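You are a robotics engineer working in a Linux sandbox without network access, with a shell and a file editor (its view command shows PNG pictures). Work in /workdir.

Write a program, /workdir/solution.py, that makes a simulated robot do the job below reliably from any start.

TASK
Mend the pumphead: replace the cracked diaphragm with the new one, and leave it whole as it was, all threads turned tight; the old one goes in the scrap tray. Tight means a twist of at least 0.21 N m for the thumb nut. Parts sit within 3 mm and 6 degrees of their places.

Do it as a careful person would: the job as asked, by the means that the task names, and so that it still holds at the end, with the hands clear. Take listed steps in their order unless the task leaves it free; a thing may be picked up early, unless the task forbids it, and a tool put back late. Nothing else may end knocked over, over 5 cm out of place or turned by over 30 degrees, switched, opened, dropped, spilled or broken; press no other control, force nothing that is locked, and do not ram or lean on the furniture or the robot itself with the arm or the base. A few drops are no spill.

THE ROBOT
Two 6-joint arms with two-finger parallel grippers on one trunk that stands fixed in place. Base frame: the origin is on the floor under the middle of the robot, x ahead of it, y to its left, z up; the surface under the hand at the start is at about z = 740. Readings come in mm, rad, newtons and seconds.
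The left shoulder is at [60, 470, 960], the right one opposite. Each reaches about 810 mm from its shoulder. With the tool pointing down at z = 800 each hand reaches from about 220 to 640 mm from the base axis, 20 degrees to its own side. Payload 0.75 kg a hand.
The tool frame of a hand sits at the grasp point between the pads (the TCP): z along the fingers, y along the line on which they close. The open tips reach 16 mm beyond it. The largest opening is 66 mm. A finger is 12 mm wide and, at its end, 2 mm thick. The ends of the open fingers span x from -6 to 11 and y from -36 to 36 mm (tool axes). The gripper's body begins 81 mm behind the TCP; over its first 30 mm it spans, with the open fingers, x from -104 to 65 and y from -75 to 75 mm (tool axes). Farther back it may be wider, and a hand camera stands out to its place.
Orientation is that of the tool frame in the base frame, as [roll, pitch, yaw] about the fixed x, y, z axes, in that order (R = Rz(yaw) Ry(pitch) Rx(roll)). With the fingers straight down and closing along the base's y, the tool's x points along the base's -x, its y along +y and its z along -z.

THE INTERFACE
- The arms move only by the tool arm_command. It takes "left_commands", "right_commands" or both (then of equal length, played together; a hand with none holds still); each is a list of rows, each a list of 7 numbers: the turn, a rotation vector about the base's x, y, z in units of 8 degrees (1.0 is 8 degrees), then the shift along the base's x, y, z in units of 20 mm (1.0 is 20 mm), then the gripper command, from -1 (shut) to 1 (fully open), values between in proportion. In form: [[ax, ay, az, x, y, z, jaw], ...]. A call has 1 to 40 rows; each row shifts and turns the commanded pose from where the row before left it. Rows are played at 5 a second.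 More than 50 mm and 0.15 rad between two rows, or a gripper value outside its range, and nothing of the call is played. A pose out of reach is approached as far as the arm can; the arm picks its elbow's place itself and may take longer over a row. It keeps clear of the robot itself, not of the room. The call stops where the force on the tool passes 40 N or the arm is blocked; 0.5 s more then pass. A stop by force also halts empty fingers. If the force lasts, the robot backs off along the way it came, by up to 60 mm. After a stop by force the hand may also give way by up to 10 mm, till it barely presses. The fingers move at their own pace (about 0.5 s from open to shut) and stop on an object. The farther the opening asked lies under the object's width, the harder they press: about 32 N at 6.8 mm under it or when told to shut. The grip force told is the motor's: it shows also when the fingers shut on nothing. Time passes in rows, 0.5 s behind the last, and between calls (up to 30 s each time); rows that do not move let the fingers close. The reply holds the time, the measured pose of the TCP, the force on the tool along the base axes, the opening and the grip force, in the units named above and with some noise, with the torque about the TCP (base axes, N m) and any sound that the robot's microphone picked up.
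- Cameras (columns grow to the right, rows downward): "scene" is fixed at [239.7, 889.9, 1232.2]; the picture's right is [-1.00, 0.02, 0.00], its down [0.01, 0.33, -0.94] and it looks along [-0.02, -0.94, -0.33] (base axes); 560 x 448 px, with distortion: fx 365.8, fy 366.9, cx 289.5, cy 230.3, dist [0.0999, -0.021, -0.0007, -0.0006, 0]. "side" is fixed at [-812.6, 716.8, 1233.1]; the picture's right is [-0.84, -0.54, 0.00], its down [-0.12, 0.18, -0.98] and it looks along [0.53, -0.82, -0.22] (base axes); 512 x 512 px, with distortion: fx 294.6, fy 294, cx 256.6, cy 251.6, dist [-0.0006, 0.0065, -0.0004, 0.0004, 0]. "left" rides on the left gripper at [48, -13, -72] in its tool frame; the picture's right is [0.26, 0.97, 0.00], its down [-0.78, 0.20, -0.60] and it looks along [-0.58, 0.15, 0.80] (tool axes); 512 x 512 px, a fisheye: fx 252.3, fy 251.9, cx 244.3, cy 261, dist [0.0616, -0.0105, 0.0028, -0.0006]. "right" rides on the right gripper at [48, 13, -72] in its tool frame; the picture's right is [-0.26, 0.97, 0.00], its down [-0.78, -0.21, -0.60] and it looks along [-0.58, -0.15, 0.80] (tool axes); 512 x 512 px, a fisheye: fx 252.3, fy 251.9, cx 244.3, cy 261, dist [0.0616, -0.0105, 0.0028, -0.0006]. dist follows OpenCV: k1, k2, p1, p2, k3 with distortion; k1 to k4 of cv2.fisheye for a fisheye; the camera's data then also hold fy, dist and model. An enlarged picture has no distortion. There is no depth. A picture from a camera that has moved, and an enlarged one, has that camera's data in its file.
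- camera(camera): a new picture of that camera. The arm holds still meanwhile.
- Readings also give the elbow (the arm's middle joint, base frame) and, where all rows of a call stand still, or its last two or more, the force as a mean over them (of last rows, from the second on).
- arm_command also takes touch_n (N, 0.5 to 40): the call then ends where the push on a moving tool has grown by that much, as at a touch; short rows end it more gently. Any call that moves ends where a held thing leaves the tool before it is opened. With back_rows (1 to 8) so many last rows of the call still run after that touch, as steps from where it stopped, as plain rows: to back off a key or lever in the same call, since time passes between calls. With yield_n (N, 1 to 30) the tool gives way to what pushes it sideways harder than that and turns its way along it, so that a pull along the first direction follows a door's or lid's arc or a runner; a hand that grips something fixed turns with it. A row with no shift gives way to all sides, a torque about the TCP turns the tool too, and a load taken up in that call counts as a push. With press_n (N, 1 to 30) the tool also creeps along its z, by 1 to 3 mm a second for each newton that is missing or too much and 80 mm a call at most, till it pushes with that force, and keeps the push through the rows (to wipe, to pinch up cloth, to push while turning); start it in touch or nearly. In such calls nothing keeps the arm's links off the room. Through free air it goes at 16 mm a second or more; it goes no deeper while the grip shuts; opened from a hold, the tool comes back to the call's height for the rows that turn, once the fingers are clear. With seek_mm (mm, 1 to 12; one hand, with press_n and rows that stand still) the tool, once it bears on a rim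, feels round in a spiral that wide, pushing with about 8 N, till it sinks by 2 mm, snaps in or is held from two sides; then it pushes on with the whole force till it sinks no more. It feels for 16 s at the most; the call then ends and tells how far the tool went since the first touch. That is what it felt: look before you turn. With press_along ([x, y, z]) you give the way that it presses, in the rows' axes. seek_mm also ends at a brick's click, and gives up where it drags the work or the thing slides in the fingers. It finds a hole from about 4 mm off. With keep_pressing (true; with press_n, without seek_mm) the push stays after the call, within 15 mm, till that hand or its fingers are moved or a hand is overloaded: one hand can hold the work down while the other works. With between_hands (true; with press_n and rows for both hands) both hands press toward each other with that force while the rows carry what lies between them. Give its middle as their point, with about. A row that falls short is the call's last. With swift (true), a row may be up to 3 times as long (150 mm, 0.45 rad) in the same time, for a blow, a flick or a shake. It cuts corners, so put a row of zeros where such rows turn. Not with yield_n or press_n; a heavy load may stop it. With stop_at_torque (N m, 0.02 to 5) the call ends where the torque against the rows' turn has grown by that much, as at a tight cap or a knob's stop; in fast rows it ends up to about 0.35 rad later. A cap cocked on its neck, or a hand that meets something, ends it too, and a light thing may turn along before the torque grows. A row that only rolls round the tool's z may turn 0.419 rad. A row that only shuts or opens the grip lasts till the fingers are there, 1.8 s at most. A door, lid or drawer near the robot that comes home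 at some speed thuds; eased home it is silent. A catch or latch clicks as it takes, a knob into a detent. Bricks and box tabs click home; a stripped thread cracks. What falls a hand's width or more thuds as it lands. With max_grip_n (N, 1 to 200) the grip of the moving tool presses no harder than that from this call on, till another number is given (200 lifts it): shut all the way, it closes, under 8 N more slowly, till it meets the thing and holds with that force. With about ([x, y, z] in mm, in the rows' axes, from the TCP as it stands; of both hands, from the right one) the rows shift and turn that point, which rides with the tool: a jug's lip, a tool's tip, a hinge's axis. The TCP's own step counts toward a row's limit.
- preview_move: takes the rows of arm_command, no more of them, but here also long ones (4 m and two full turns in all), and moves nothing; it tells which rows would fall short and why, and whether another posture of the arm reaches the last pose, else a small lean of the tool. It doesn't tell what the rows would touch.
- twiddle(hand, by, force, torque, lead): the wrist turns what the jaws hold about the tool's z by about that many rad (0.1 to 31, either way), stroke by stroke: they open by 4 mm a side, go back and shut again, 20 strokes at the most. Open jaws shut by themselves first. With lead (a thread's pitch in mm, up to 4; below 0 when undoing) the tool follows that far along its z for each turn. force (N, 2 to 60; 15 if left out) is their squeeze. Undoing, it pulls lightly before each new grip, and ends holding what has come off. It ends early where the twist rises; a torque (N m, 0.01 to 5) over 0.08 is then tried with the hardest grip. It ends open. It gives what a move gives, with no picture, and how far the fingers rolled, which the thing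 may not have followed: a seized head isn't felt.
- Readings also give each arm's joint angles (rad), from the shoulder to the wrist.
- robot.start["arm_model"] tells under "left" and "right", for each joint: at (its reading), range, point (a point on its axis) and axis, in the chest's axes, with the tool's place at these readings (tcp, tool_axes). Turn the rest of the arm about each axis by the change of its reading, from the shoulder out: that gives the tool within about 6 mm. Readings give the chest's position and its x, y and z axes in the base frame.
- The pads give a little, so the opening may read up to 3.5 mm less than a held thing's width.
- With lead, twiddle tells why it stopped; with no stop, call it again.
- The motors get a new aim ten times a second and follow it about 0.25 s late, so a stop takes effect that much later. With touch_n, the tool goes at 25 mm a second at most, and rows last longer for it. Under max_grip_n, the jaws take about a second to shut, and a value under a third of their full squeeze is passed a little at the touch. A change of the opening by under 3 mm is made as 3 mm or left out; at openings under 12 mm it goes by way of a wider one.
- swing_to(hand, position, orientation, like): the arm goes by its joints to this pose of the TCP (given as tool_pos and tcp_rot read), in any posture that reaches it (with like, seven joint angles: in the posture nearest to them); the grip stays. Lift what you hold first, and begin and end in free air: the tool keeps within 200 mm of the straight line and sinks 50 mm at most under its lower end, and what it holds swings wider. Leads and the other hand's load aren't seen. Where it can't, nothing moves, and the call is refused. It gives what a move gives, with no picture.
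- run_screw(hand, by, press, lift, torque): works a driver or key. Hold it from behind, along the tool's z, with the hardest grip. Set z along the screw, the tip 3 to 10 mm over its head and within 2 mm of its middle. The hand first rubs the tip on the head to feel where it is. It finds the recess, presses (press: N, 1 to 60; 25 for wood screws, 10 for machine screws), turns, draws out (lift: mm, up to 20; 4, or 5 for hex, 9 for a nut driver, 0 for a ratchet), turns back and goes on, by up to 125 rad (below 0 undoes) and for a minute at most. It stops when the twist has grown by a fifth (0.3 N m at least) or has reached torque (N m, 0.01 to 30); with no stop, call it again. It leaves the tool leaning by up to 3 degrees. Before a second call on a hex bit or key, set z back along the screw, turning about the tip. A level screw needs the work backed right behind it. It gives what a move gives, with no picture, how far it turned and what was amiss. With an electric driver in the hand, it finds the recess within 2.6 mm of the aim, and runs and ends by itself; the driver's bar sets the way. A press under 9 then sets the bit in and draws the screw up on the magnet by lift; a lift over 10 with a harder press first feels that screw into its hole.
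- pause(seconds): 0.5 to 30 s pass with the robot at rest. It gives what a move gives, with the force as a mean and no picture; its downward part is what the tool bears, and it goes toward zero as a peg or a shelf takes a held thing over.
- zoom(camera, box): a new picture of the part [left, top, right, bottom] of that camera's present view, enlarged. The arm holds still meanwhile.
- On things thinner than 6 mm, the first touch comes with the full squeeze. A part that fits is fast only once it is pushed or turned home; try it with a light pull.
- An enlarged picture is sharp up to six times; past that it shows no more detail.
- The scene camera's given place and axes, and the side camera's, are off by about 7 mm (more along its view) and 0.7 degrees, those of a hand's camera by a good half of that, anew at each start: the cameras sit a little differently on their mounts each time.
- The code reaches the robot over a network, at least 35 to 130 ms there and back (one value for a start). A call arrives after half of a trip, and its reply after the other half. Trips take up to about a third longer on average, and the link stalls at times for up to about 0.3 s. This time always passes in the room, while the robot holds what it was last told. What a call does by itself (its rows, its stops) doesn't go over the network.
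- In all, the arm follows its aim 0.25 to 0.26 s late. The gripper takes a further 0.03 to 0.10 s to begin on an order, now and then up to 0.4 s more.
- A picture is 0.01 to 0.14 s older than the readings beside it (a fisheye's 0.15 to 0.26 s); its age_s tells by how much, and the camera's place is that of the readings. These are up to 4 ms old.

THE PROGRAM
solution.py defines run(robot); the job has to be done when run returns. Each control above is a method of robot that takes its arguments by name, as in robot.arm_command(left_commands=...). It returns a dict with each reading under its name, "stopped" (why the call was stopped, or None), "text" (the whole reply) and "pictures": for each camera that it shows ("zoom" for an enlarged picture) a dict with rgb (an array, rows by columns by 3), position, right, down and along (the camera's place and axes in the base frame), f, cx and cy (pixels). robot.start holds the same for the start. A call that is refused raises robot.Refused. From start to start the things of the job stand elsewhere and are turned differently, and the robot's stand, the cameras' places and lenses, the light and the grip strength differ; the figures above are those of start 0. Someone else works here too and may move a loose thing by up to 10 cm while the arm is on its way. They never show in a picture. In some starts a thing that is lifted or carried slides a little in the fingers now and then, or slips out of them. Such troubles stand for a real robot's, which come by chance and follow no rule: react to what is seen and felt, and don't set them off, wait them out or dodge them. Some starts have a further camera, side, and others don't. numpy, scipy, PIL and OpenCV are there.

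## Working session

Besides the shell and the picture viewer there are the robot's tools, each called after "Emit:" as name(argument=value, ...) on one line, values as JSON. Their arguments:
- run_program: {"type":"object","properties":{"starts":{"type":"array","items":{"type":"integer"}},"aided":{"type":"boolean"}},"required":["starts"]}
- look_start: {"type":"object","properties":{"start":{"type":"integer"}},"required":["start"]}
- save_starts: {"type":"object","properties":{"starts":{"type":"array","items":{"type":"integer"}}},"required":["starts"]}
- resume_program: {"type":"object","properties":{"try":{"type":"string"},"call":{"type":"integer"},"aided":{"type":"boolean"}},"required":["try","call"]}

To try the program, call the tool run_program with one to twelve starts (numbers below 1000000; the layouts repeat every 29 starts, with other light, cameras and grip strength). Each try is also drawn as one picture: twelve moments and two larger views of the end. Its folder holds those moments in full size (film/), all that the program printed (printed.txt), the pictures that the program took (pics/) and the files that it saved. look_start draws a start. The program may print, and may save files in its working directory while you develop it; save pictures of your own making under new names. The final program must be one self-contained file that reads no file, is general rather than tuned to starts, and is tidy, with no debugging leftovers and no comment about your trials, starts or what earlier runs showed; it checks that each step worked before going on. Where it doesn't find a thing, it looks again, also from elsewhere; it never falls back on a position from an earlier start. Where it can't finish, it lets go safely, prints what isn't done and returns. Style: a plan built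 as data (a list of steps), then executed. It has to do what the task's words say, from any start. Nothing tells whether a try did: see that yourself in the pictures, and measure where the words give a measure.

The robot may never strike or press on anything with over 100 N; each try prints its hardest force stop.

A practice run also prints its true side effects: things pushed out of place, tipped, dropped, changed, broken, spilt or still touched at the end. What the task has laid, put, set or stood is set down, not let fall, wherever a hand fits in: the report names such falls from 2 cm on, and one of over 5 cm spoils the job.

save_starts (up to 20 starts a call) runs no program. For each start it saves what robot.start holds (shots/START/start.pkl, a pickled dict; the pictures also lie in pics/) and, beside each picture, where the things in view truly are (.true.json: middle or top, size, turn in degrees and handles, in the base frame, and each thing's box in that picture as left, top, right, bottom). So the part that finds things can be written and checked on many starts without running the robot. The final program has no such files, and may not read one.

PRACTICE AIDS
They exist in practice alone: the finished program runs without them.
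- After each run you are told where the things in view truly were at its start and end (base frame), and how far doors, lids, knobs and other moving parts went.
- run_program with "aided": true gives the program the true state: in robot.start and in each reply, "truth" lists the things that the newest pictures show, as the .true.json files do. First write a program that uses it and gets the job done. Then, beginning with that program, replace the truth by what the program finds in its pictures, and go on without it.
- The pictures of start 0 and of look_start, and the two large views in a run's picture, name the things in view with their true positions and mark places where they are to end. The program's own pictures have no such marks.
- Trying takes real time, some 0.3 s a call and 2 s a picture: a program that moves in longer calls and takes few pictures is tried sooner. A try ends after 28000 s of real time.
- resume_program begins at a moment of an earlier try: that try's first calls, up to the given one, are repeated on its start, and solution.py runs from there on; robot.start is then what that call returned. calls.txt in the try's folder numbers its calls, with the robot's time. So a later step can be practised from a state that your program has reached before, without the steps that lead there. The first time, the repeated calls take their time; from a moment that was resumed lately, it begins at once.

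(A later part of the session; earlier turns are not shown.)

```bash
cd /workdir/dev && sed -n 441,900p job.py
```

```text
        part.place, part.seated = None, False

    def let_go(self, arm):
        part = arm.part
        part.place, arm.part = arm.pose @ arm.held, None
        arm.grip(part.opening)

    def pick(self, part, arm, grasp):
        """Grip the part, looking at it again on the way down, and lift it clear."""
        def approach(height):
            return arm.leaned(part.place @ raised(grasp, height), STRETCH)

        self.use(arm).travel(arm.leaned(raised(approach(20), 30)))
        arm.grip(part.opening if part.seated else min(part.opening + 10, 66))
        for height in (22, 14):
            self.sight(arm, part)
            arm.move(approach(height), step=6)
        arm.grip(part.opening)
        arm.settle(approach(14), across=1, height=2)
        self.blocked.append(approach(0))
        arm.move(approach(1), step=SLOW)
        require((arm.pose - approach(0))[2, 3] < 6, f"something keeps the hand from the {part.name}")
        arm.settle(approach(0), across=0.8, height=1.2, angle=1)
        self.close_on(arm, part)
        self.blocked.pop()
        if part.seated:
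            self.note_seat(arm, part)
        origin, rise, put_back = part.place, *((self.way_out(part), self.feel_in) if part.seated else (20, self.set_down))
        self.take(arm, part)
        held = arm.held
        self.draw_up(arm, rise)
        if (arm.held - held)[2, 3] > 4:
            put_back(arm, origin)
            raise Trouble(f"the {part.name} slid toward the fingertips")
        return arm

    def draw_up(self, arm, rise):
        """Lift the part in short pulls; wherever it binds, ease it back and try beside that."""
        top = raised(arm.pose, rise + 2)
        for offset in SEARCH[2:]:
            while arm.press(frame(offset) @ raised(top, min((arm.pose - top)[2, 3] + 14, 0)), step=2.5) < 8:
                if (top - arm.pose)[2, 3] < 8:
                    self.sight_held(arm, -1)
                    return
            note("binds", (top - arm.pose)[:3, 3], arm.force)  # dev
            arm.press(raised(arm.pose, -3))
        raise Trouble(f"the {arm.part.name} does not come up")

    def fetch(self, part, arms, place, rise=20):
        """Get the part into a hand that can lay it at the place, turning it over or handing it over if need be."""
        wanted = arms[0] if len(arms) == 1 else self.nearest(place)
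        for _ in range(4):
            choice = not part.upturned and self.choose(part, arms, place, rise)
            if choice:
                return self.pick(part, *choice)
            choice = (part.upturned and self.choose(part, [self.other(wanted)])) or self.choose(part, self.arms)
            require(choice, f"no hand can get at the {part.name}")
            arm = self.pick(part, *choice)
            if part.upturned:
                arm = self.turn_over(arm)
                if not part.round and self.cost(arm, place @ inv(arm.held), part, rise) < np.inf:
                    return arm
            self.put_aside(arm, [wanted])
        raise Trouble(f"the {part.name} could not be handed over")

    def set_down(self, arm, place):
        """Lower the part till it rests at the place, and let go; tells whether the place was free."""
        part = arm.part
        arm.travel(arm.leaned(raised(place, 50) @ inv(arm.held)))
        self.sight_held(arm)
        arm.move(arm.leaned(raised(place, 32) @ inv(arm.held), STRETCH), step=5)
        for height in (17, 6):
            arm.press(raised(place, height) @ inv(arm.held))
            if self.sight_held(arm)[2, 3] > place[2, 3] + height + 6:
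                arm.press(raised(arm.pose, 30), step=5)
                return False
        arm.settle(raised(place, 5) @ inv(arm.held), across=2, height=2, angle=1.5, tries=3)
        for depth in (1.5, 4, 6.5):
            short = arm.press(raised(place, -depth) @ inv(arm.held))
            note("down", depth, (arm.pose @ arm.held)[:3, 3], arm.force)  # dev
            if short > 2:
                break
        self.let_go(arm)
        arm.press(raised(arm.pose, 40), step=5)
        self.sight(arm, part)
        return True

    def put_aside(self, arm, takers=()):
        """Set the held part down on free bench, where the takers reach it too."""
        place = self.find_berth(arm.part, arm, inv(arm.held), takers)
        if place is None:
            for part in self.parts.values():
                part.berth = None
            raise Trouble(f"there is no room for the {arm.part.name}")
        if not self.set_down(arm, place):
            self.bare &= np.linalg.norm(GRID - place[:2, 3], axis=2) > 30
            raise Trouble("something lies in the way")

    def meeting(self, giver, taker):
        """Where the giver can hold its part out, and the grasp with which the taker gets it from the other side."""
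        part, options = giver.part, []
        held_out = frame(apply(giver.base, MEETING), rot(unit(np.cross(UP, taker.shoulder - giver.shoulder)) * np.pi / 2))
        pads = apply(inv(giver.held), part.pads)[1]
        grasps = ([part.grasp(turn=turn) for turn in (-np.pi / 2, np.pi / 2)] if part.round else
                  [part.grasp(pitch, turn, pads + gap) for pitch in np.radians([0, 12, -12, 24, -24])
                   for turn in (0, np.pi) for gap in (-24, 24) if abs(pads + gap) < 30])
        for angle, grasp in itertools.product(np.arange(12) * np.pi / 6, grasps):
            place = spun(held_out, angle)
            if giver.reaches(place @ inv(giver.held), 66) and taker.reaches(place @ grasp, 66):
                rolls = [arm.joints_for(place @ T)[5] for arm, T in ((giver, inv(giver.held)), (taker, grasp))]
                seating = min(self.cost(taker, self.pump @ part.seat @ grasp, part, self.way_out(part), 3), 50)
                options.append((20 * max(np.abs(rolls).max() - 2.3, 0) - 10 * (place @ grasp)[2, 0]
                                + 0.4 * tilt(-grasp) + seating * (not part.round), place, grasp))
        require(options, "the hands can't meet")
        return min(options, key=lambda option: option[0])[1:]

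    def turn_over(self, giver):
        """Pass the held part to the other hand, which takes it from the other side."""
        part, taker = giver.part, self.other(giver)
        giver.go_home()
        giver.held = giver.held @ part.turn_over()
        try:
            place, grasp = self.meeting(giver, taker)
            giver.move(place @ inv(giver.held))
            part.place = giver.pose @ giver.held
            taker.grip(min(part.opening + 10, 66))
            taker.move(part.place @ grasp @ frame(UP * -90))
            for gap in (45, 25, 16):
                taker.move(part.place @ grasp @ frame(UP * -gap), step=5)
                self.sight(taker, part, giver)
            for gap in (16, 0):
                taker.move(part.place @ grasp @ frame(UP * -gap), step=SLOW)
                taker.settle(part.place @ grasp @ frame(UP * -gap), across=1, height=1, angle=1.5)
            self.close_on(taker, part)
        except self.troubles:
            giver.held, part.place = giver.held @ part.turn_over(), None
            part.astray = False
            taker.grip(66)
            taker.go_home()
            raise
        self.take(taker, part)
        giver.part = None
        giver.grip(66)
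        self.sight_held(self.use(taker), -1)
        taker.go_home()
        return taker

    def take_off(self, part):
        """Lift a part off the pump and lay it on the bench."""
        if part.place[2, 3] > 50:
            choice = self.choose(part, [part.arm]) or self.choose(part, self.arms)
            require(choice, f"no hand can get at the {part.name}")
            self.put_aside(self.pick(part, *choice))
        part.berth = None

    def scrap(self, part):
        """Lay the part in the scrap tray."""
        if not self.in_tray(part.place):
            tray, self.tray = self.tray, None
            self.tray = self.seek([TRAY], "scrap tray", tray)
            place = raised(frame(self.tray[:3, 3] * [1, 1, 0]), TRAY_FLOOR)
            arm = self.fetch(part, self.arms, place, 30)
            self.parts["new diaphragm"].seat = part.seat
            arm.travel(arm.lookout(np.r_[place[:2, 3], TRAVEL_HEIGHT]))
            for fit in arm.look().search([TRAY])[:1]:
                self.tray, place = fit.place, frame([*fit.place[:2, 3], TRAY_FLOOR])
            cost, place = self.easiest(arm, part, place, inv(arm.held))
            require(cost < np.inf and self.set_down(arm, place), "the scrap tray is out of reach")
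            require(self.in_tray(part.place), f"the {part.name} is not in the tray")

    def in_tray(self, place):
        return (np.abs(apply(inv(self.tray) @ place, UP * 12) - UP * 15) < (35, 27, 12)).all()

    def feel_in(self, arm, seat):
        """Lower the part to its seat in short steps and let go; wherever it catches, lift it and try beside that."""
        def holding_at(height):
            return frame(centre + SEARCH[misses] + UP * height) @ seat @ inv(arm.held)

        part, misses, entered = arm.part, 0, None
        centre = 0.4 * unit((arm.shoulder - seat[:3, 3]) * [1, 1, 0])
        mouth = caught = deepest = part.entry - part.nominal
        while misses < len(SEARCH):
            if caught > mouth - 9:
                caught = mouth
                arm.move(arm.leaned(holding_at(mouth + 11), STRETCH), step=3, free=not misses)
                self.sight_held(arm)
                require(self.cost(arm, holding_at(0), part, mouth + 4) < np.inf, f"the {part.name} sits badly in the fingers")
                arm.move(holding_at(mouth + 5.5), step=SLOW, relax=False)
            else:
                arm.press(holding_at(caught + 4))
            note("peck", part.name, misses, "before", (arm.pose @ arm.held - seat)[:3, 3], np.degrees(rotvec(arm.pose @ inv(holding_at(0)))))  # dev
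            for depth in (3.5, *range(6, 60, 5)):
                if arm.press(holding_at(max(caught - depth, -4.5))) > min(0.63 * depth, 3.3) or depth > caught + 4.5:
                    break
            seen = inv(seat) @ self.sight_held(arm)
            note("  after", depth, (arm.pose @ arm.held - seat)[:3, 3], arm.force)  # dev
            caught = seen[2, 3]
            if caught < (1.1 if part.round else 2) and tilt(seen) < 4:
                self.let_go(arm)
                part.seated = True
                arm.press(raised(arm.pose, 25), step=4)
                return
            if caught < deepest - 5:
                entered = SEARCH[misses] if entered is None else entered
                deepest, misses = caught, 0
            if entered is not None:
                centre = entered - 0.7 * (seat[:3, :3] @ seen[:3, 3] * [1, 1, 0] - entered)
            misses += 1
        raise Trouble(f"the {part.name} does not go in")

    def put_in(self, part):
        """Bring a part to its seat on the pump and press it home."""
        if not part.seated:
            rise = self.way_out(part)
            arm = self.fetch(part, [part.arm], self.pump @ part.seat, rise)
            cost, seat = self.easiest(arm, part, self.pump @ part.seat, inv(arm.held), rise)
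            require(cost < np.inf, f"the {part.name} sits badly in the fingers")
            arm.travel(arm.leaned(raised(seat, STUD_TOP + 22 - seat[2, 3]) @ inv(arm.held)))
            self.sight_held(arm)
            arm.move(arm.leaned(raised(seat, rise + 5) @ inv(arm.held), STRETCH), step=4)
            self.feel_in(arm, seat)
            self.check_seated(arm, part)

    def check_seated(self, arm, part):
        self.sight(arm, part)
        off = inv(self.pump @ part.seat) @ part.place
        require(np.linalg.norm(off[:3, 3]) < 2.8 and tilt(off) < 4, f"the {part.name} is not in its place")

    def over_nut(self, arm, nut, position, roll):
        """The pose at which the wrist rolls a nut that stands here; some lean spares the arm a shaky full stretch."""
        T = arm.upright(position + UP * nut.grip_height, roll) @ frame(-np.array(nut.pads))
        T = arm.leaned(T, np.interp(arm.stretch(T), (577, 622), (577, STRETCH - 3)))
        return spun(T, arm.joints_for(T)[5] - roll)

    def reach_nut(self, arm, nut, roll):
        """Bring the open fingers down round a nut on its stud."""
        self.use(arm).travel(self.over_nut(arm, nut, nut.place[:3, 3] + UP * 40, roll))
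        arm.grip(nut.opening)
        for height in (20, 14):
            self.sight(arm, nut)
            arm.move(self.over_nut(arm, nut, nut.place[:3, 3] + UP * height, roll), step=5)
        arm.settle(self.over_nut(arm, nut, nut.place[:3, 3] + UP * 14, roll), across=1.2, height=2, angle=1.5)
        arm.move(self.over_nut(arm, nut, nut.place[:3, 3] + UP, roll), step=SLOW)

    def grip_nut(self, arm, nut, roll, force):
        """Open, roll back and take a new hold of a nut on its stud; gives how high it stands over its seat."""
        arm.grip(nut.opening)
        if np.linalg.norm((arm.pose - self.over_nut(arm, nut, nut.place[:3, 3], roll))[:3, 3] * [2, 2, 1]) > 16:
            self.reach_nut(arm, nut, roll)
        else:
            arm.roll_to(roll)
        self.sight(arm, nut)
        arm.settle(self.over_nut(arm, nut, nut.place[:3, 3], roll), across=0.9, height=1.2, angle=1.2, tries=8)
        self.close_on(arm, nut, force)
        return nut.place[2, 3] - nut.nominal

    def comes_up(self, arm, nut):
        """Pull lightly at the gripped nut; if it is off the thread, lift it away."""
        start = arm.pose
        arm.grip(0, 14)
        self.take(arm, nut)
        for height in (4, 6, 8):
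            if arm.press(raised(start, height)) + height > 3.8:
                break
        seen = self.sight_held(arm, -1)
        off = (seen - self.pump @ nut.seat)[:3, 3]
        note("pull", arm.pose[2, 3] - start[2, 3], off, arm.force)  # dev
        if off[2] < THREAD_RUN + 2 and np.hypot(*off[:2]) < 2.5:
            arm.part, nut.place, nut.seated = None, seen, True
            return False
        self.draw_up(arm, 20)
        arm.grip(0)
        return True

    def unscrew(self, nut):
        """Turn a nut off its stud and lay it on the bench."""
        if nut.seated:
            arm = nut.arm
            for _ in range(14):
                height = self.grip_nut(arm, nut, -STROKE, 200 if nut.place[2, 3] < nut.nominal + 1 else 14)
                arm.roll_to(STROKE)
                if height < THREAD_RUN - 2.5:
                    self.note_seat(arm, nut)
                elif self.comes_up(arm, nut):
                    break
            require(arm.part, f"the {nut.name} does not come off")
            self.put_aside(arm, [arm])
        self.take_off(nut)

    def stand_on_stud(self, arm, nut, offset):
        """Stand the nut on the tip of its stud, and keep pressing it lightly."""
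        def holding_at(height):
            T = self.over_nut(arm, nut, tip + UP * height, STROKE)
            return frame(tip + UP * height - (T @ arm.held)[:3, 3]) @ T

        tip = (self.pump @ nut.seat)[:3, 3] + offset + UP * THREAD_RUN
        if not arm.part:
            self.fetch(nut, [arm], frame(tip))
        arm.travel(holding_at(25))
        for _ in range(10):
            arm.move(holding_at(12), step=3)
            require(tilt(self.sight_held(arm)) < 12 and abs(apply(arm.held, UP * nut.grip_height)[0]) < 3,
                    f"the {nut.name} sits badly in the fingers")
            arm.move(holding_at(6.5), step=SLOW, relax=False)
            note("over tip", (arm.pose @ arm.held)[:3, 3] - tip)  # dev
            if np.linalg.norm((arm.pose @ arm.held)[:2, 3] - tip[:2]) < 2:
                arm.press(holding_at(-3))
                seen = self.sight_held(arm)
                note("stand", offset, seen[:3, 3] - tip, arm.force)  # dev
                if np.linalg.norm(seen[:2, 3] - tip[:2]) < 1.5 and seen[2, 3] < tip[2] + 2.5 and tilt(seen) < 8:
                    arm.part, nut.place, nut.seated = None, seen, True
                    arm.grip(0, 14)
                    return
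                arm.press(holding_at(10))
        raise Trouble(f"the {nut.name} does not get onto its stud")

    def tighten(self, arm, nut):
        """Turn the nut by small steps with the hardest grip; tells whether it got tight."""
        self.grip_nut(arm, nut, 0.5, 200)
        torques = []
        for step in range(30):
            arm.roll(-0.028)
            torques.append(arm.torque)
            twist_held = sum(torques[-3:]) / 3
            if twist_held > TIGHT or (step > 7 and twist_held < 0.1):
                break
        note("tight", np.array(torques), (arm.q - arm.unchain(arm.aim))[5] * 1e3)  # dev
        return twist_held > TIGHT or np.median(torques[-15:]) > TIGHT - 0.06

    def leave_nut(self, arm, nut):
        arm.grip(nut.opening)
        arm.press(raised(arm.pose, 22), step=4)

    def screw_on(self, nut):
        """Put a nut on its stud, run it down with a light grip and turn it tight."""
        arm, strokes = nut.arm, 0
        for offset in SEARCH[2:]:
            strokes = strokes + 1 if nut.seated else 0
            if nut.seated:
                self.grip_nut(arm, nut, STROKE, 8)
            else:
                self.stand_on_stud(arm, nut, offset)
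            height = nut.place[2, 3] - nut.nominal
            loose = arm.roll_to(-STROKE, 0.36 if 3 < height < THREAD_RUN - 1 else 0.16, stop_at_torque=0.09)
            note("ran", height, loose, arm.torque)  # dev
            if not loose or height < 0.5:
                self.leave_nut(arm, nut)
                arm.go_home()
                if height < 3 and self.tighten(arm, nut):
                    self.leave_nut(arm, nut)
                    return self.check_seated(arm, nut)
            elif height > THREAD_RUN - 1.5 and strokes % 4 == 0:
                self.comes_up(arm, nut)
        raise Trouble(f"the {nut.name} does not get tight")

    def inspect(self):
        """Look whether the head is whole with its red marks in line, and the old diaphragm in the tray."""
        *_, cover, plate, old, _ = self.parts.values()
        self.check_pump()
        views = [self.look_at(self.pump, rot(UP * turn) @ self.pump[:3, 0] * -100, 230) for turn in (0.4, -0.4)]
        for part in (plate, cover):
            mark = apply(part.place, [[[-28, y, z] for y in range(-5, 6) for z in range(4, 14)]])
            note("mark", part.name, [sample(view.pic.red, view.pic.project(apply(inv(view.camera), mark))).mean() for view in views])  # dev
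            require(any(sample(view.pic.red, view.pic.project(apply(inv(view.camera), mark))).mean() > 0.15 for view in views),
                    f"the red mark of the {part.name} is not in line")
        fits = self.look_over(self.tray).search(old.shapes, TRAY_FLOOR, self.things(old))
        note("in tray", [(fit.share, fit.count, self.in_tray(fit.place)) for fit in fits])  # dev
        require(any(self.in_tray(fit.place) for fit in fits), f"the {old.name} does not show in the tray")

    def stand_clear(self):
        for arm in self.arms:
            arm.go_home()

    def free_hands(self):
        """Lift the hands out of the work, lay down what they still hold and take them away."""
        for arm in sorted(self.arms, key=lambda arm: arm.at_home):
            for part in self.parts.values():
                if part.shape is NUT and part.seated and arm.jaw == -1 and abs(arm.opening - part.width) < 4:
                    if np.linalg.norm((arm.pose - part.place)[:2, 3]) < 20:
                        self.comes_up(arm, part)
            if arm.part and arm.opening < arm.part.width - 6:
                arm.part.astray = True
                self.let_go(arm)
            elif not arm.part and arm.jaw < -0.9:
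                arm.grip(min(arm.opening + 12, 66))
            arm.press(raised(arm.pose, np.clip(TRAVEL_HEIGHT - arm.pose[2, 3], 0, 60)), step=2.5)
            arm.go_home()
            if arm.part:
                self.put_aside(arm, [arm])
                arm.go_home()

    def recover(self):
        """After a failed attempt: free the hands, and find what has been shifted or has gone astray."""
        self.free_hands()
        if self.bare is not None:
            self.check_pump()
            for part in self.parts.values():
                if part.astray:
                    self.locate(part)


PLAN = [
    ("look over", Job.survey, "bench"),
    ("share out", Job.share_out, "free room"),
    ("unscrew", Job.unscrew, "motor-side nut"),
    ("unscrew", Job.unscrew, "outer nut"),
    ("lift off", Job.take_off, "head cover"),
    ("lift off", Job.take_off, "valve plate"),
    ("scrap", Job.scrap, "cracked diaphragm"),
    ("put in", Job.put_in, "new diaphragm"),
    ("put back", Job.put_in, "valve plate"),
    ("put back", Job.put_in, "head cover"),
    ("screw on", Job.screw_on, "outer nut"),
    ("screw on", Job.screw_on, "motor-side nut"),
    ("inspect", Job.inspect, "finished work"),
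    ("take away", Job.stand_clear, "hands"),
]
ATTEMPTS = 8


def carry_out(job, step):
    """Do one step of the plan, setting things straight and trying again after any trouble; tells whether it is done."""
    verb, action, name = step
    for attempt in range(ATTEMPTS):
        try:
            if attempt:
                job.recover()
            action(job, *([job.parts[name]] if name in job.parts else []))
            return True
        except job.troubles as trouble:
            note(traceback.format_exc(-4))  # dev
            print(f"Trouble while trying to {verb} the {name}: {trouble}.")
    return False
```

```bash
cd /workdir/dev && cat vis.py things.py
```

```text
import numpy as np, cv2
from scipy.spatial.transform import Rotation
from scipy import ndimage
from scipy.spatial import ConvexHull


# ---------------------------------------------------------------- geometry

def unit(v):
    v = np.asarray(v, float)
    return v / np.maximum(np.linalg.norm(v, axis=-1, keepdims=True), 1e-12)


def rot(v):
    return cv2.Rodrigues(np.array(v, float))[0]


def rotvec(R):
    return Rotation.from_matrix(R[:3, :3]).as_rotvec()


def frame(p=(0, 0, 0), R=None):
    T = np.eye(4)
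    T[:3, 3] = p
    if R is not None:
        T[:3, :3] = R
    return T


def inv(T):
    return frame(-T[:3, :3].T @ T[:3, 3], T[:3, :3].T)


def apply(T, p):
    return np.asarray(p, float) @ T[:3, :3].T + T[:3, 3]


def raised(T, height):
    return frame([0, 0, height]) @ T


def spun(T, angle):
    return T @ frame(R=rot([0, 0, angle]))


def tilt(T):
    return np.degrees(np.arccos(np.clip(T[2, 2], -1, 1)))


def ramp(x, low, high):
    return np.clip((x - low) / (high - low), 0, 1)


class Picture:
    """A picture with its lens; points are given in the camera's own axes."""

    def __init__(self, data, grey=None):
        self.rgb = data["rgb"].astype(np.float32)
        self.f = np.array([data["f"], data.get("fy", data["f"])])
        self.c = np.array([data["cx"], data["cy"]]) - (0.5 if "model" in data else 0.25)
        self.told = frame(data["position"], Rotation.from_matrix(
            np.array([data["right"], data["down"], data["along"]]).T).as_matrix())
        self.angle = np.linspace(0, 1.5, 3000)
        self.fisheye = data.get("model") == "fisheye"
        if self.fisheye:
            k, a = data["dist"], self.angle
            self.radius = a * (1 + k[0] * a ** 2 + k[1] * a ** 4 + k[2] * a ** 6 + k[3] * a ** 8)
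        else:
            self.radius = np.tan(self.angle)
        self.grey = self.bench_colour() if grey is None else grey
        r, g, b = np.moveaxis(np.log(cv2.GaussianBlur(self.rgb, (0, 0), 0.7) / self.grey + 0.08), 2, 0)
        self.green = ramp(np.minimum(g - r, 1.6 * (b - r)), 0.06, 0.28)
        self.gold = ramp(g - b, 0.10, 0.45) * ramp(r - g, -0.2, -0.05)
        self.red = ramp(r - g - np.maximum(g - b, 0), 0.15, 0.5)
        self.light = (r + g + b) / 3
        self.chroma = np.maximum(np.maximum(r, g), b) - np.minimum(np.minimum(r, g), b)
        dark = ramp(-self.light, 0.35, 0.8)
        self.cues = np.dstack([self.green, self.gold, self.red, self.light, dark]).astype(np.float32)

    def bench_colour(self):
        pixels = self.rgb[::4, ::4].reshape(-1, 3)
        top = pixels.max(1)
        plain = (top > 70) & (top < 250) & (np.ptp(pixels, axis=1) < 0.2 * top)
        return np.median(pixels[plain], 0) if plain.sum() > 50 else np.full(3, 170, np.float32)

    def shows(self, uv):
        inside = ((uv > 3) & (uv < np.array(self.rgb.shape[1::-1]) - 4)).all(-1)
        if self.fisheye:
            inside &= np.linalg.norm((uv - self.c) / self.f, axis=-1) < 1.1
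        return inside

    def project(self, p):
        r = np.maximum(np.hypot(p[..., 0], p[..., 1]), 1e-9)
        scale = np.interp(np.arctan2(r, p[..., 2]), self.angle, self.radius) / r
        return p[..., :2] * scale[..., None] * self.f + self.c

    def rays(self, uv):
        q = (np.asarray(uv, float) - self.c) / self.f
        r = np.maximum(np.linalg.norm(q, axis=-1), 1e-9)
        a = np.interp(r, self.radius, self.angle)
        return np.concatenate([q * (np.sin(a) / r)[..., None], np.cos(a)[..., None]], -1)


def sample(image, uv):
    uv = np.asarray(uv, np.float32)
    flat = uv.reshape(len(uv), -1, 2)
    out = cv2.remap(image, flat[..., 0], flat[..., 1], cv2.INTER_LINEAR, borderMode=cv2.BORDER_CONSTANT)
    return out.reshape(uv.shape[:-1] + image.shape[2:])


# ---------------------------------------------------------------- solids

class Box:
    def __init__(self, paint, x, y, z, outline=True):
        self.paint, self.outline = paint, outline
        self.lo, self.hi = np.array([x, y, z], float).T

    def moved(self, by):
        return Box(self.paint, *np.c_[self.lo + by, self.hi + by], self.outline)

    def distance(self, p):
        return np.linalg.norm(np.maximum(np.maximum(self.lo - p, p - self.hi), 0), axis=-1)

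    def hit(self, eye, rays):
        with np.errstate(divide="ignore", invalid="ignore"):
            a, b = (self.lo - eye) / rays, (self.hi - eye) / rays
        near, far = np.minimum(a, b).max(1), np.maximum(a, b).min(1)
        return np.where((near < far) & (near > 0), near, np.inf)

    def edges(self, eye, step):
        out = []
        for k in range(3):
            i, j = (k + 1) % 3, (k + 2) % 3
            n = int((self.hi[k] - self.lo[k]) / step)
            for a in (self.lo[i], self.hi[i]):
                for b in (self.lo[j], self.hi[j]):
                    row = np.zeros((n, 6))
                    row[:, k] = np.linspace(self.lo[k], self.hi[k], n + 2)[1:-1]
                    row[:, i], row[:, j], row[:, 3 + k] = a, b, 1
                    out.append(row)
        return np.vstack(out)


class Drum:
    """A cylinder along z (axis 2) or y (axis 1)."""

    def __init__(self, paint, middle, radius, span, axis=2, outline=True):
        self.paint, self.outline = paint, outline
        self.middle, self.radius, self.span, self.axis = np.array(middle, float), radius, span, axis
        self.plane = [k for k in range(3) if k != axis]

    def moved(self, by):
        return Drum(self.paint, self.middle + by[self.plane], self.radius, self.span + by[self.axis], self.axis, self.outline)

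    def distance(self, p):
        out = np.linalg.norm(p[..., self.plane] - self.middle, axis=-1) - self.radius
        beyond = np.maximum(self.span[0] - p[..., self.axis], p[..., self.axis] - self.span[1])
        return np.hypot(np.maximum(out, 0), np.maximum(beyond, 0))

    def hit(self, eye, rays):
        o, d = eye[self.plane] - self.middle, rays[:, self.plane]
        a, b = (d * d).sum(1) + 1e-12, d @ o
        with np.errstate(divide="ignore", invalid="ignore"):
            root = np.sqrt(b * b - a * (o @ o - self.radius ** 2))
            ends = (np.array(self.span)[:, None] - eye[self.axis]) / rays[:, self.axis]
        near = np.maximum((-b - root) / a, ends.min(0))
        far = np.minimum((-b + root) / a, ends.max(0))
        return np.where((near < far) & (near > 0), near, np.inf)

    def edges(self, eye, step):
        def points(angle, height, along):
            row = np.zeros((len(angle), 6))
            row[:, self.plane] = self.middle + self.radius * np.c_[np.cos(angle), np.sin(angle)]
            row[:, self.axis] = height
            if along:
                row[:, 3 + self.axis] = 1
            else:
                row[:, np.add(self.plane, 3)] = np.c_[-np.sin(angle), np.cos(angle)]
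            return row

        ring = np.linspace(0, 2 * np.pi, max(12, int(2 * np.pi * self.radius / step)), endpoint=False)
        length = self.span[1] - self.span[0]
        out = [points(ring, h, False) for h in (self.span if length > 0.5 else self.span[1:])]
        o = eye[self.plane] - self.middle
        if np.hypot(*o) > self.radius:
            heights = np.linspace(*self.span, int(length / step) + 2)[1:-1]
            for side in (-1, 1):
                angle = np.arctan2(o[1], o[0]) + side * np.arccos(self.radius / np.hypot(*o))
                out.append(points(np.full(len(heights), angle), heights, True))
        return np.vstack(out)


class Wedge:
    """The convex solid between two four-cornered ends."""

    def __init__(self, paint, corners, outline=True):
        self.paint, self.outline, self.corners = paint, outline, np.array(corners, float)
        self.planes = ConvexHull(self.corners).equations

    def hit(self, eye, rays):
        rate = rays @ self.planes[:, :3].T
        with np.errstate(divide="ignore", invalid="ignore"):
            t = -(self.planes[:, :3] @ eye + self.planes[:, 3]) / rate
        near, far = np.where(rate < 0, t, -np.inf).max(1), np.where(rate > 0, t, np.inf).min(1)
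        return np.where((near < far) & (near > 0), near, np.inf)

    def edges(self, eye, step):
        out = []
        for k in range(4):
            for a, b in (self.corners[[k, k + 4]], self.corners[[k, (k + 1) % 4]]):
                n = min(int(3 * np.linalg.norm(b - a) / step), 30)
                out.append(np.c_[np.linspace(a, b, n + 2)[1:-1], np.tile(unit(b - a), (n, 1))])
        return np.vstack(out)


def cast(scene, rays):
    """Depth and paint of the first solid on each ray; scene lists (solids, pose in the camera)."""
    depth, paint = np.full(len(rays), np.inf), np.zeros(len(rays), int)
    for solids, T in scene:
        eye, local = inv(T)[:3, 3], rays @ T[:3, :3]
        for solid in solids:
            t = solid.hit(eye, local)
            paint[t < depth] = solid.paint
            depth = np.minimum(t, depth)
    return depth, paint


# A paint is what it adds to each cue of a picture: green, gold, red, light and dark.
BENCH, GREEN, LETTERS, GOLD, GOLD_TOP, RED, WHITE, WHITE_TOP, STEEL, DARK, FINGER = range(11)
CUE = np.zeros((11, 5))
CUE[[GREEN, LETTERS], 0] = CUE[[GOLD, GOLD_TOP], 1] = CUE[RED, 2] = CUE[DARK, 4] = 1
CUE[[LETTERS, GOLD_TOP, WHITE, WHITE_TOP], 3] = 2, 4, 5, 13


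def outline(pic, solids, T, others=(), step=2.5):
    """Visible edge points of the solids, their normals in the picture and the cue that changes across them."""
    eye = inv(T)[:3, 3]
    each = [s.edges(eye, step) if s.outline else np.zeros((0, 6)) for s in solids]
    owner = np.repeat(np.arange(len(each)), [len(e) for e in each])
    edges = np.vstack(each)
    p = apply(T, edges[:, :3])
    uv = pic.project(p)
    along = unit(pic.project(apply(T, edges[:, :3] + 0.1 * edges[:, 3:])) - uv)
    normal = np.c_[-along[:, 1], along[:, 0]]
    scene = [(solids, T), *others]
    distance = np.linalg.norm(p, axis=1)
    offsets = np.array([0, -0.5, 0.5, -2.5, 2.5])[:, None, None]
    depth, paint = (v.reshape(5, -1) for v in cast(scene, pic.rays(uv + offsets * normal).reshape(-1, 3)))
    cue = CUE[paint[2]] - CUE[paint[1]]
    cue[np.abs(cue[:, :3]).sum(1) > 0, 3:] = 0
    steady = (CUE[paint[1], :3] == CUE[paint[3], :3]).all(1) & (CUE[paint[2], :3] == CUE[paint[4], :3]).all(1)
    keep = pic.shows(uv) & (depth[0] > distance - 0.7) & cue.any(1) & steady & (paint != FINGER).all(0)
    return edges[keep, :3], normal[keep], cue[keep], owner[keep]


def match(pic, uv, normal, cue, reach, either_way):
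    """How far along its normal each edge point's edge lies in the picture, and whether it was found."""
    s = np.arange(-reach - 3, reach + 3.01, 0.5)
    line = uv[:, None] + s[None, :, None] * normal[:, None]
    profile = (sample(pic.cues, line) * cue[:, None]).sum(2)
    rise = ndimage.gaussian_filter1d(profile, 2.0, axis=1, order=1) * 7 * pic.shows(line)
    rise = np.where(either_way & (cue[:, 3:4] != 0), np.abs(rise), rise)
    peaks = (rise >= ndimage.maximum_filter1d(rise, 3, axis=1)) & (np.abs(s) <= reach)
    best = (np.minimum(rise, 0.8) * peaks * np.exp(-0.5 * (s / reach) ** 2)).argmax(1).clip(4, len(s) - 5)
    rows = np.arange(len(uv))
    colours = sample(pic.rgb, line)
    change = colours[rows, best + 4] - colours[rows, best - 4]
    slope = ndimage.gaussian_filter1d((colours * change[:, None]).sum(2), 1.4, axis=1, order=1)
    near = np.abs(np.arange(len(s)) - best[:, None]) <= 3
    top = np.where(near, slope, -np.inf).argmax(1)
    a, b, c = slope[rows, top - 1], slope[rows, top], slope[rows, top + 1]
    shift = s[top] + 0.25 * np.clip((a - c) / np.minimum(a - 2 * b + c, -1e-9), -1, 1)
    return shift, (rise[rows, best] > 0.2) & peaks[rows, best]


def motion(x):
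    return frame(x[:3], rot(x[3:]))


def twist(T):
    return np.r_[T[:3, 3], rotvec(T)]


class Fit:
    """The pose in the camera at which the solids' edges lie on those of the picture."""

    def __init__(self, pic, solids, guess, spread, others=(), reaches=(10, 6, 4, 2.5, 2), prior=None, either_way=False):
        T, prior = guess, guess if prior is None else prior
        stiffness = np.diag(1 / np.r_[spread[:3], np.radians(spread[3:])] ** 2)
        self.pose, self.share, self.count = T, 0.0, 0
        for reach in reaches:
            points, normal, cue, owner = outline(pic, solids, T, others)
            if len(points) < 8:
                return
            uv = pic.project(apply(T, points))
            shift, found = match(pic, uv, normal, cue, reach, either_way)
            seen = uv + shift[:, None] * normal
            for scale in (reach / 2, reach / 3, reach / 4):
                uv = pic.project(apply(T, points))
                miss = ((seen - uv) * normal).sum(1)
                J = np.array([((pic.project(apply(T @ motion(d), points)) - uv) * normal).sum(1)
                              for d in np.eye(6) * 1e-4]).T / 1e-4
                weight = found / (1 + (miss / scale) ** 2) ** 2 / (2 * scale) ** 2
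                self.information = J.T @ (J * weight[:, None])
                T = T @ motion(np.linalg.solve(self.information + stiffness,
                                               J.T @ (weight * miss) - stiffness @ twist(inv(prior) @ T)))
        good = found & (np.abs(miss) < 1.0)
        self.pose, self.share, self.count = T, good.mean(), good.sum()
        self.points, self.seen, self.normal, self.good, self.owner, self.miss = points, seen, normal, good, owner, miss  # dev

    def trust(self, mm, rad):
        """The matrix that weighs a deviation from this pose, which is no surer than so many mm and rad."""
        spread = 9 * np.linalg.inv(self.information + 1e-6 * np.eye(6)) + np.diag([mm] * 3 + [rad] * 3) ** 2
        return np.linalg.cholesky(np.linalg.inv(spread)).T


def best_fit(fits):
    return max(fits, key=lambda fit: fit.share ** 2 * fit.count)


# ---------------------------------------------------------------- the things
# Lengths are in mm. The pump's frame has its origin on the bench under the head, z up and the motor toward -y.

UP = np.array([0.0, 0.0, 1.0])
BENCH_HEIGHT = 740.0
STUDS, STUD_TOP = (39, -39), 139.0


def ring(cue, middle, height, inner, outer, count=12):
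    """Pairs of points between which a cue drops, round a circle."""
    spokes = [np.array([np.cos(a), np.sin(a)]) for a in np.linspace(0, 2 * np.pi, count, endpoint=False)]
    return [(cue, height, middle + inner * spoke, middle + outer * spoke) for spoke in spokes]


def border(cue, half, height, inward, outward):
    """Pairs of points between which a cue drops, round a rectangle."""
    pairs = []
    for out in np.vstack([np.eye(2), -np.eye(2)]):
        for along in (-0.7, -0.25, 0.25, 0.7):
            edge = (out + along * out[::-1]) * half
            pairs.append((cue, height, edge - inward * out, edge + outward * out))
    return pairs


def tipped(angle, middle, height, count=8):
    """Poses that lean to all sides, with the point so far up the thing's axis at this height."""
    return [frame(UP * height, rot(angle * np.array([np.cos(a), np.sin(a), 0]))) @ frame(UP * -middle)
            for a in np.linspace(0, 2 * np.pi, count, endpoint=False)]


@dataclass(eq=False)
class Shape:
    """A thing's solids, the contrasts that give it away and the poses besides the level one in which it may rest."""
    solids: list
    contrasts: list
    turns: int = 1
    rests: tuple = ()
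    sunk: list = None  # what shows of it in its seat
    afar: list = None  # what shows of it from high above


def diaphragm_shapes(side, top, cue, rim):
    """A diaphragm's shapes with its knob up and down."""
    knob = [Drum(side, (0, 0), 10, (13, 24.9)), Drum(top, (0, 0), 10, (24.9, 25))]
    contrasts = ring(cue, (0, 0), 12, 17, 30, 16)
    return (Shape([Drum(side, (0, 0), 24, (10, 13)), *knob], contrasts, rests=tipped(0.46, 12.5, 12.3),
                  sunk=[Drum(side, (0, 0), rim, (13, 13.1)), *knob]),
            Shape([Drum(side, (0, 0), 10, (0, 12)), Drum(side, (0, 0), 24, (12, 15)), Drum(STEEL, (0, 0), 2.8, (15, 25))],
                  contrasts))


def plate_shape(spots):
    """The valve plate's shape with these valves and holes on its upper face."""
    mark = Box(RED, (-28.2, -28), (-3, 3), (0.5, 19.5))
    return Shape([Box(WHITE, (-28, 28), (-52, 52), (0, 20)), mark,
                  *[Drum(GOLD, (0, y), 8, (20, 20.2)) for y in spots if y not in STUDS]],
                 border(3, (28, 52), 16, 10, 14), 12, tipped(0.3, 10, 20, 4),
                 afar=[Box(STEEL, (-28, 28), (-52, 52), (0, 19.9)), Box(WHITE_TOP, (-28, 28), (-52, 52), (19.9, 20), False), mark,
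                       *[Drum(DARK, (0, y), 4.5 if y in STUDS else 9.5, (20, 20.1)) for y in spots]])


def cover_shape(words):
    """The head cover's shape with words of these spans on its upper face."""
    solids = [Box(GREEN, (-28, 28), (-52, 52), (0.3, 16)), Box(RED, (-28.2, -28), (-3, 3), (0.5, 15.5)),
              Drum(GOLD, (0, 8), 4.3, (52, 72), 1), Drum(GOLD, (0, 8), 4.3, (-72, -52), 1)]
    return Shape(solids, border(0, (28, 52), 8, 7, 14) + ring(1, (0, 63), 8, 0, 16, 4) + ring(1, (0, -63), 8, 0, 16, 4),
                 12, tipped(0.3, 8, 18, 4), afar=solids + [Box(LETTERS, (-15.2, -8.6), span, (16, 16.1)) for span in words])


def nut_shape(tiers, rests):
    """The thumb nut's shape; each tier has a radius, a bottom and a top."""
    solids = [solid for radius, low, high in tiers for solid in
              (Drum(GOLD, (0, 0), radius, (low, high - 0.1)), Drum(GOLD_TOP, (0, 0), radius, (high - 0.1, high)))]
    return Shape(solids, ring(1, (0, 0), 12, 8, 22), rests=rests, afar=[*solids, Drum(DARK, (0, 0), 4, (17, 17.1))])


STUD_SOLIDS = [Drum(STEEL, (0, y), 4, (94, STUD_TOP)) for y in STUDS]
PUMP = [Box(GREEN, (-50, 50), (-140, 60), (6, 10)), Box(GREEN, (-37.8, 37.8), (-51.8, 51.8), (10, 76.6)),
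        Box(STEEL, (-34, 34), (-52, 52), (78, 94)), Box(STEEL, (-38.2, -38), (-35.5, 35.5), (26.2, 56.6)),
        Box(RED, (-34.2, -34), (-3, 3), (78.7, 93.2)), Drum(STEEL, (0, 48), 37, (-134, -52), 1, outline=False),
        *STUD_SOLIDS]
PLATE, UPTURNED_PLATE = plate_shape((15, -15, *STUDS)), plate_shape(STUDS)
COVER, UPTURNED_COVER = cover_shape([(12.5, 22), (-21, -2)]), cover_shape([])
NUT = nut_shape([(9, 0, 6.2), (14.6, 6.2, 17)], tipped(np.pi / 2, 10, 14.6, 12))
UPTURNED_NUT = nut_shape([(14.6, 0, 10.8), (9, 10.8, 17)], ())
OLD_DIAPHRAGM, UPTURNED_OLD = diaphragm_shapes(GOLD, GOLD_TOP, 1, 24.7)
NEW_DIAPHRAGM, UPTURNED_NEW = diaphragm_shapes(WHITE, WHITE_TOP, 3, 24)
TRAY = Shape([Box(RED, (-60, 60), (-50, 50), (0, 25))], border(2, (60, 50), 15, 10, 16), 12)
TRAY_FLOOR = 4.0
TRAY_WALLS = [Box(RED, (-60, 60), (-50, 50), (0, TRAY_FLOOR)),
              *[Box(RED, x, (-50, 50), (0, 25)) for x in ((-60, -55), (55, 60))],
              *[Box(RED, (-60, 60), y, (0, 25)) for y in ((-50, -45), (45, 50))]]
WHOLE_PUMP = Shape(PUMP + [solid.moved(place) for shape, place in
                           [(PLATE, UP * 94), (COVER, UP * 114), *[(NUT, np.array([0, y, 130])) for y in STUDS]]
                           for solid in shape.solids],
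                   [pair for y in STUDS for pair in
                    ring(1, (0, y), 143, 9, 23, 8) + [(0, 136, np.array([x, 0]), np.array([0, y])) for x in (-14, 0, 14)]],
                   18, [frame(R=rot(UP * np.pi))])


def fingers(opening, paint=FINGER):
    """The hand as its camera sees it, in the tool's frame."""
    top = -40 if paint == DARK else -60
    tip = np.array([[-1.1, 0.05, 16], [8.8, 0.05, 16], [8.8, 1.8, 16], [-1.1, 1.8, 16]])
    flare = np.array([[-19.4, 5.3, -56], [11.3, 5.3, -56], [11.3, 24.2, -56], [-19.4, 24.2, -56]]) / 56
    corners = np.vstack([tip, tip + (16 - top) * flare]) + [0, opening / 2, 0]
    solids = [Box(FINGER, (-104, 30), (-75, 75), (-111, -75))]
    for side in (-1, 1):
        span = sorted(side * (opening / 2 + np.array([3, 28])))
        solids += [Wedge(paint, corners * [1, side, 1]), Drum(FINGER, (19, -52), 12.5, span, 1)]
    return solids


@functools.lru_cache
def hand_points(opening):
    """Points all over the hand, in the tool's frame."""
    def block(x, y, z, step):
        axes = [np.linspace(low, high, int(abs(high - low) / step) + 2) for low, high in (x, y, z)]
        return np.unique(np.stack(np.meshgrid(*axes), -1).reshape(-1, 3), axis=0)

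    finger = np.vstack([block((-1.1 - 0.35 * h, 8.8 + 0.2 * h), (0.1 * h, 1.8 + 0.43 * h), (16 - h, 16 - h), 8)
                        for h in range(0, 64, 7)] + [block((-22, 31), (3, 28), (-80, -42), 12)]) + [0, opening / 2, 0]
    return np.vstack([finger, finger * [1, -1, 1], block((-22, 22), (-75, 75), (-111, -81), 16),
                      block((30, 65), (-35, 35), (-111, -66), 16), block((-104, -22), (-30, 30), (-150, -104), 20),
                      block((-32, 32), (-40, 40), (-230, -111), 25)])


CELL = 2.5
GRID = np.dstack(np.meshgrid(*[np.arange(-180, 181) * CELL] * 2, indexing="ij"))


def cell(points):
    """The grid's indices at these places."""
    return tuple(np.moveaxis(np.clip(np.rint(points[..., :2] / CELL) + len(GRID) // 2, 0, len(GRID) - 1).astype(int), -1, 0))


class View:
    """A hand camera's picture, with where the camera was and what of the hand is in its way."""

    def __init__(self, pic, camera, hand):
        self.pic, self.camera, self.hand = pic, camera, hand
        self.coarse = np.dstack(np.meshgrid(*[np.arange(0, n, 4) + 1.5 for n in pic.rgb.shape[1::-1]]))

    def clear(self):
        depth = cast(self.hand, self.pic.rays(self.coarse).reshape(-1, 3))[0].reshape(self.coarse.shape[:2])
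        clear = ndimage.binary_erosion(np.isinf(depth) & self.pic.shows(self.coarse))
        return np.kron(clear, np.ones((4, 4), np.float32))

    def pixels(self, places, height):
        return self.pic.project(apply(inv(self.camera), np.insert(places, 2, height, axis=-1)))

    def fit(self, solids, guess, spread, others=(), **options):
        back = inv(self.camera)
        fit = Fit(self.pic, solids, back @ guess, spread, self.hand + [(s, back @ T) for s, T in others], **options)
        fit.place = self.camera @ fit.pose
        return fit

    def roughly(self, solids, guess, far=22):
        """The guess, turned about the camera so that its green and gold lie on those of the picture."""
        T = inv(self.camera) @ guess
        paint = cast([(solids, T), *self.hand], self.pic.rays(self.coarse).reshape(-1, 3))[1].reshape(self.coarse.shape[:2])
        masks, score = CUE[paint, :2].astype(np.float32), 0
        if not masks.any():
            return guess
        for cue, weight in ((0, 1), (1, 3)):
            seen = np.pad(cv2.resize(self.pic.cues[..., cue], paint.shape[::-1], interpolation=cv2.INTER_AREA), far)
            mask = masks[..., cue] - cv2.GaussianBlur(masks[..., cue], (0, 0), 5)
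            score = score + weight * cv2.matchTemplate(seen, mask, cv2.TM_CCORR)
        shift = 4 * (np.array(np.unravel_index(score.argmax(), score.shape))[::-1] - far)
        middle = self.coarse[masks.any(2)].mean(0)
        return self.camera @ frame(R=rot(np.cross(self.pic.rays(middle), self.pic.rays(middle + shift)))) @ T

    def candidates(self, shape, floor=0.0):
        """Places and turns on the floor at which the picture has the shape's contrasts, the best first."""
        grid, maps = GRID + self.camera[:2, 3], {}
        for cue, height in {pair[:2] for pair in shape.contrasts}:
            uv = self.pixels(grid, floor + height)
            values = sample(self.pic.cues[..., cue], uv) * (12 if cue == 3 else 1.3)
            maps[cue, height] = np.pad(np.where(sample(self.clear, uv) > 0.5, values, np.nan), 45, constant_values=np.nan)
        scores, turns = [], [rot(UP * np.pi * k / shape.turns) for k in range(shape.turns)]
        for R in turns:
            total = 0
            for cue, height, *pair in shape.contrasts:
                inner, outer = (maps[cue, height][i:i + len(grid), j:j + len(grid)]
                                for i, j in np.rint(np.array(pair) @ R[:2, :2].T / CELL).astype(int) + 45)
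                total = total + np.nan_to_num(np.clip(inner - outer, -1, 1))
            scores.append(cv2.GaussianBlur(total / len(shape.contrasts), (0, 0), 1))
        best, turn = np.max(scores, 0), np.argmax(scores, 0)
        peaks = sorted(zip(*np.nonzero((best == ndimage.maximum_filter(best, 15)) & (best > 0.5))), key=lambda p: -best[p])
        return [frame([*grid[p], floor], turns[turn[p]]) for p in peaks[:6]]

    def resting(self, shape, guess, others=(), spread=(8, 8, 3, 1.5, 1.5, 6)):
        """The best fit of the shape near a level pose on the floor, in whichever way it may rest there."""
        solids = shape.afar or shape.solids
        fit = best_fit(self.fit(solids, guess @ rest, spread, others) for rest in (np.eye(4), *shape.rests))
        return self.fit(solids, fit.place, (4, 4, 2, 6, 6, 3), others)

    def search(self, shapes, floor=0.0, others=(), **options):
        """Every good fit of a thing that lies on the floor and has one of these shapes, the best first."""
        found = [best_fit(self.resting(shape, T, others, **options) for shape in shapes)
                 for T in self.candidates(shapes[0], floor)]
        return sorted((fit for fit in found if fit.share > 0.55 and fit.count > 20), key=lambda fit: -fit.share)

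    def plain_cells(self):
        """The cells of the grid that look like bare bench."""
        edges = ndimage.gaussian_gradient_magnitude(self.pic.light, 1.2)
        plain = (edges < 0.012) & (self.pic.chroma < 0.12) & (self.pic.light > -0.6) & (self.clear > 0)
        plain = ndimage.binary_erosion(ndimage.binary_closing(plain), iterations=2).astype(np.float32)
        return ndimage.binary_opening(sample(plain, self.pixels(GRID, 0)) > 0.5, iterations=3)
```

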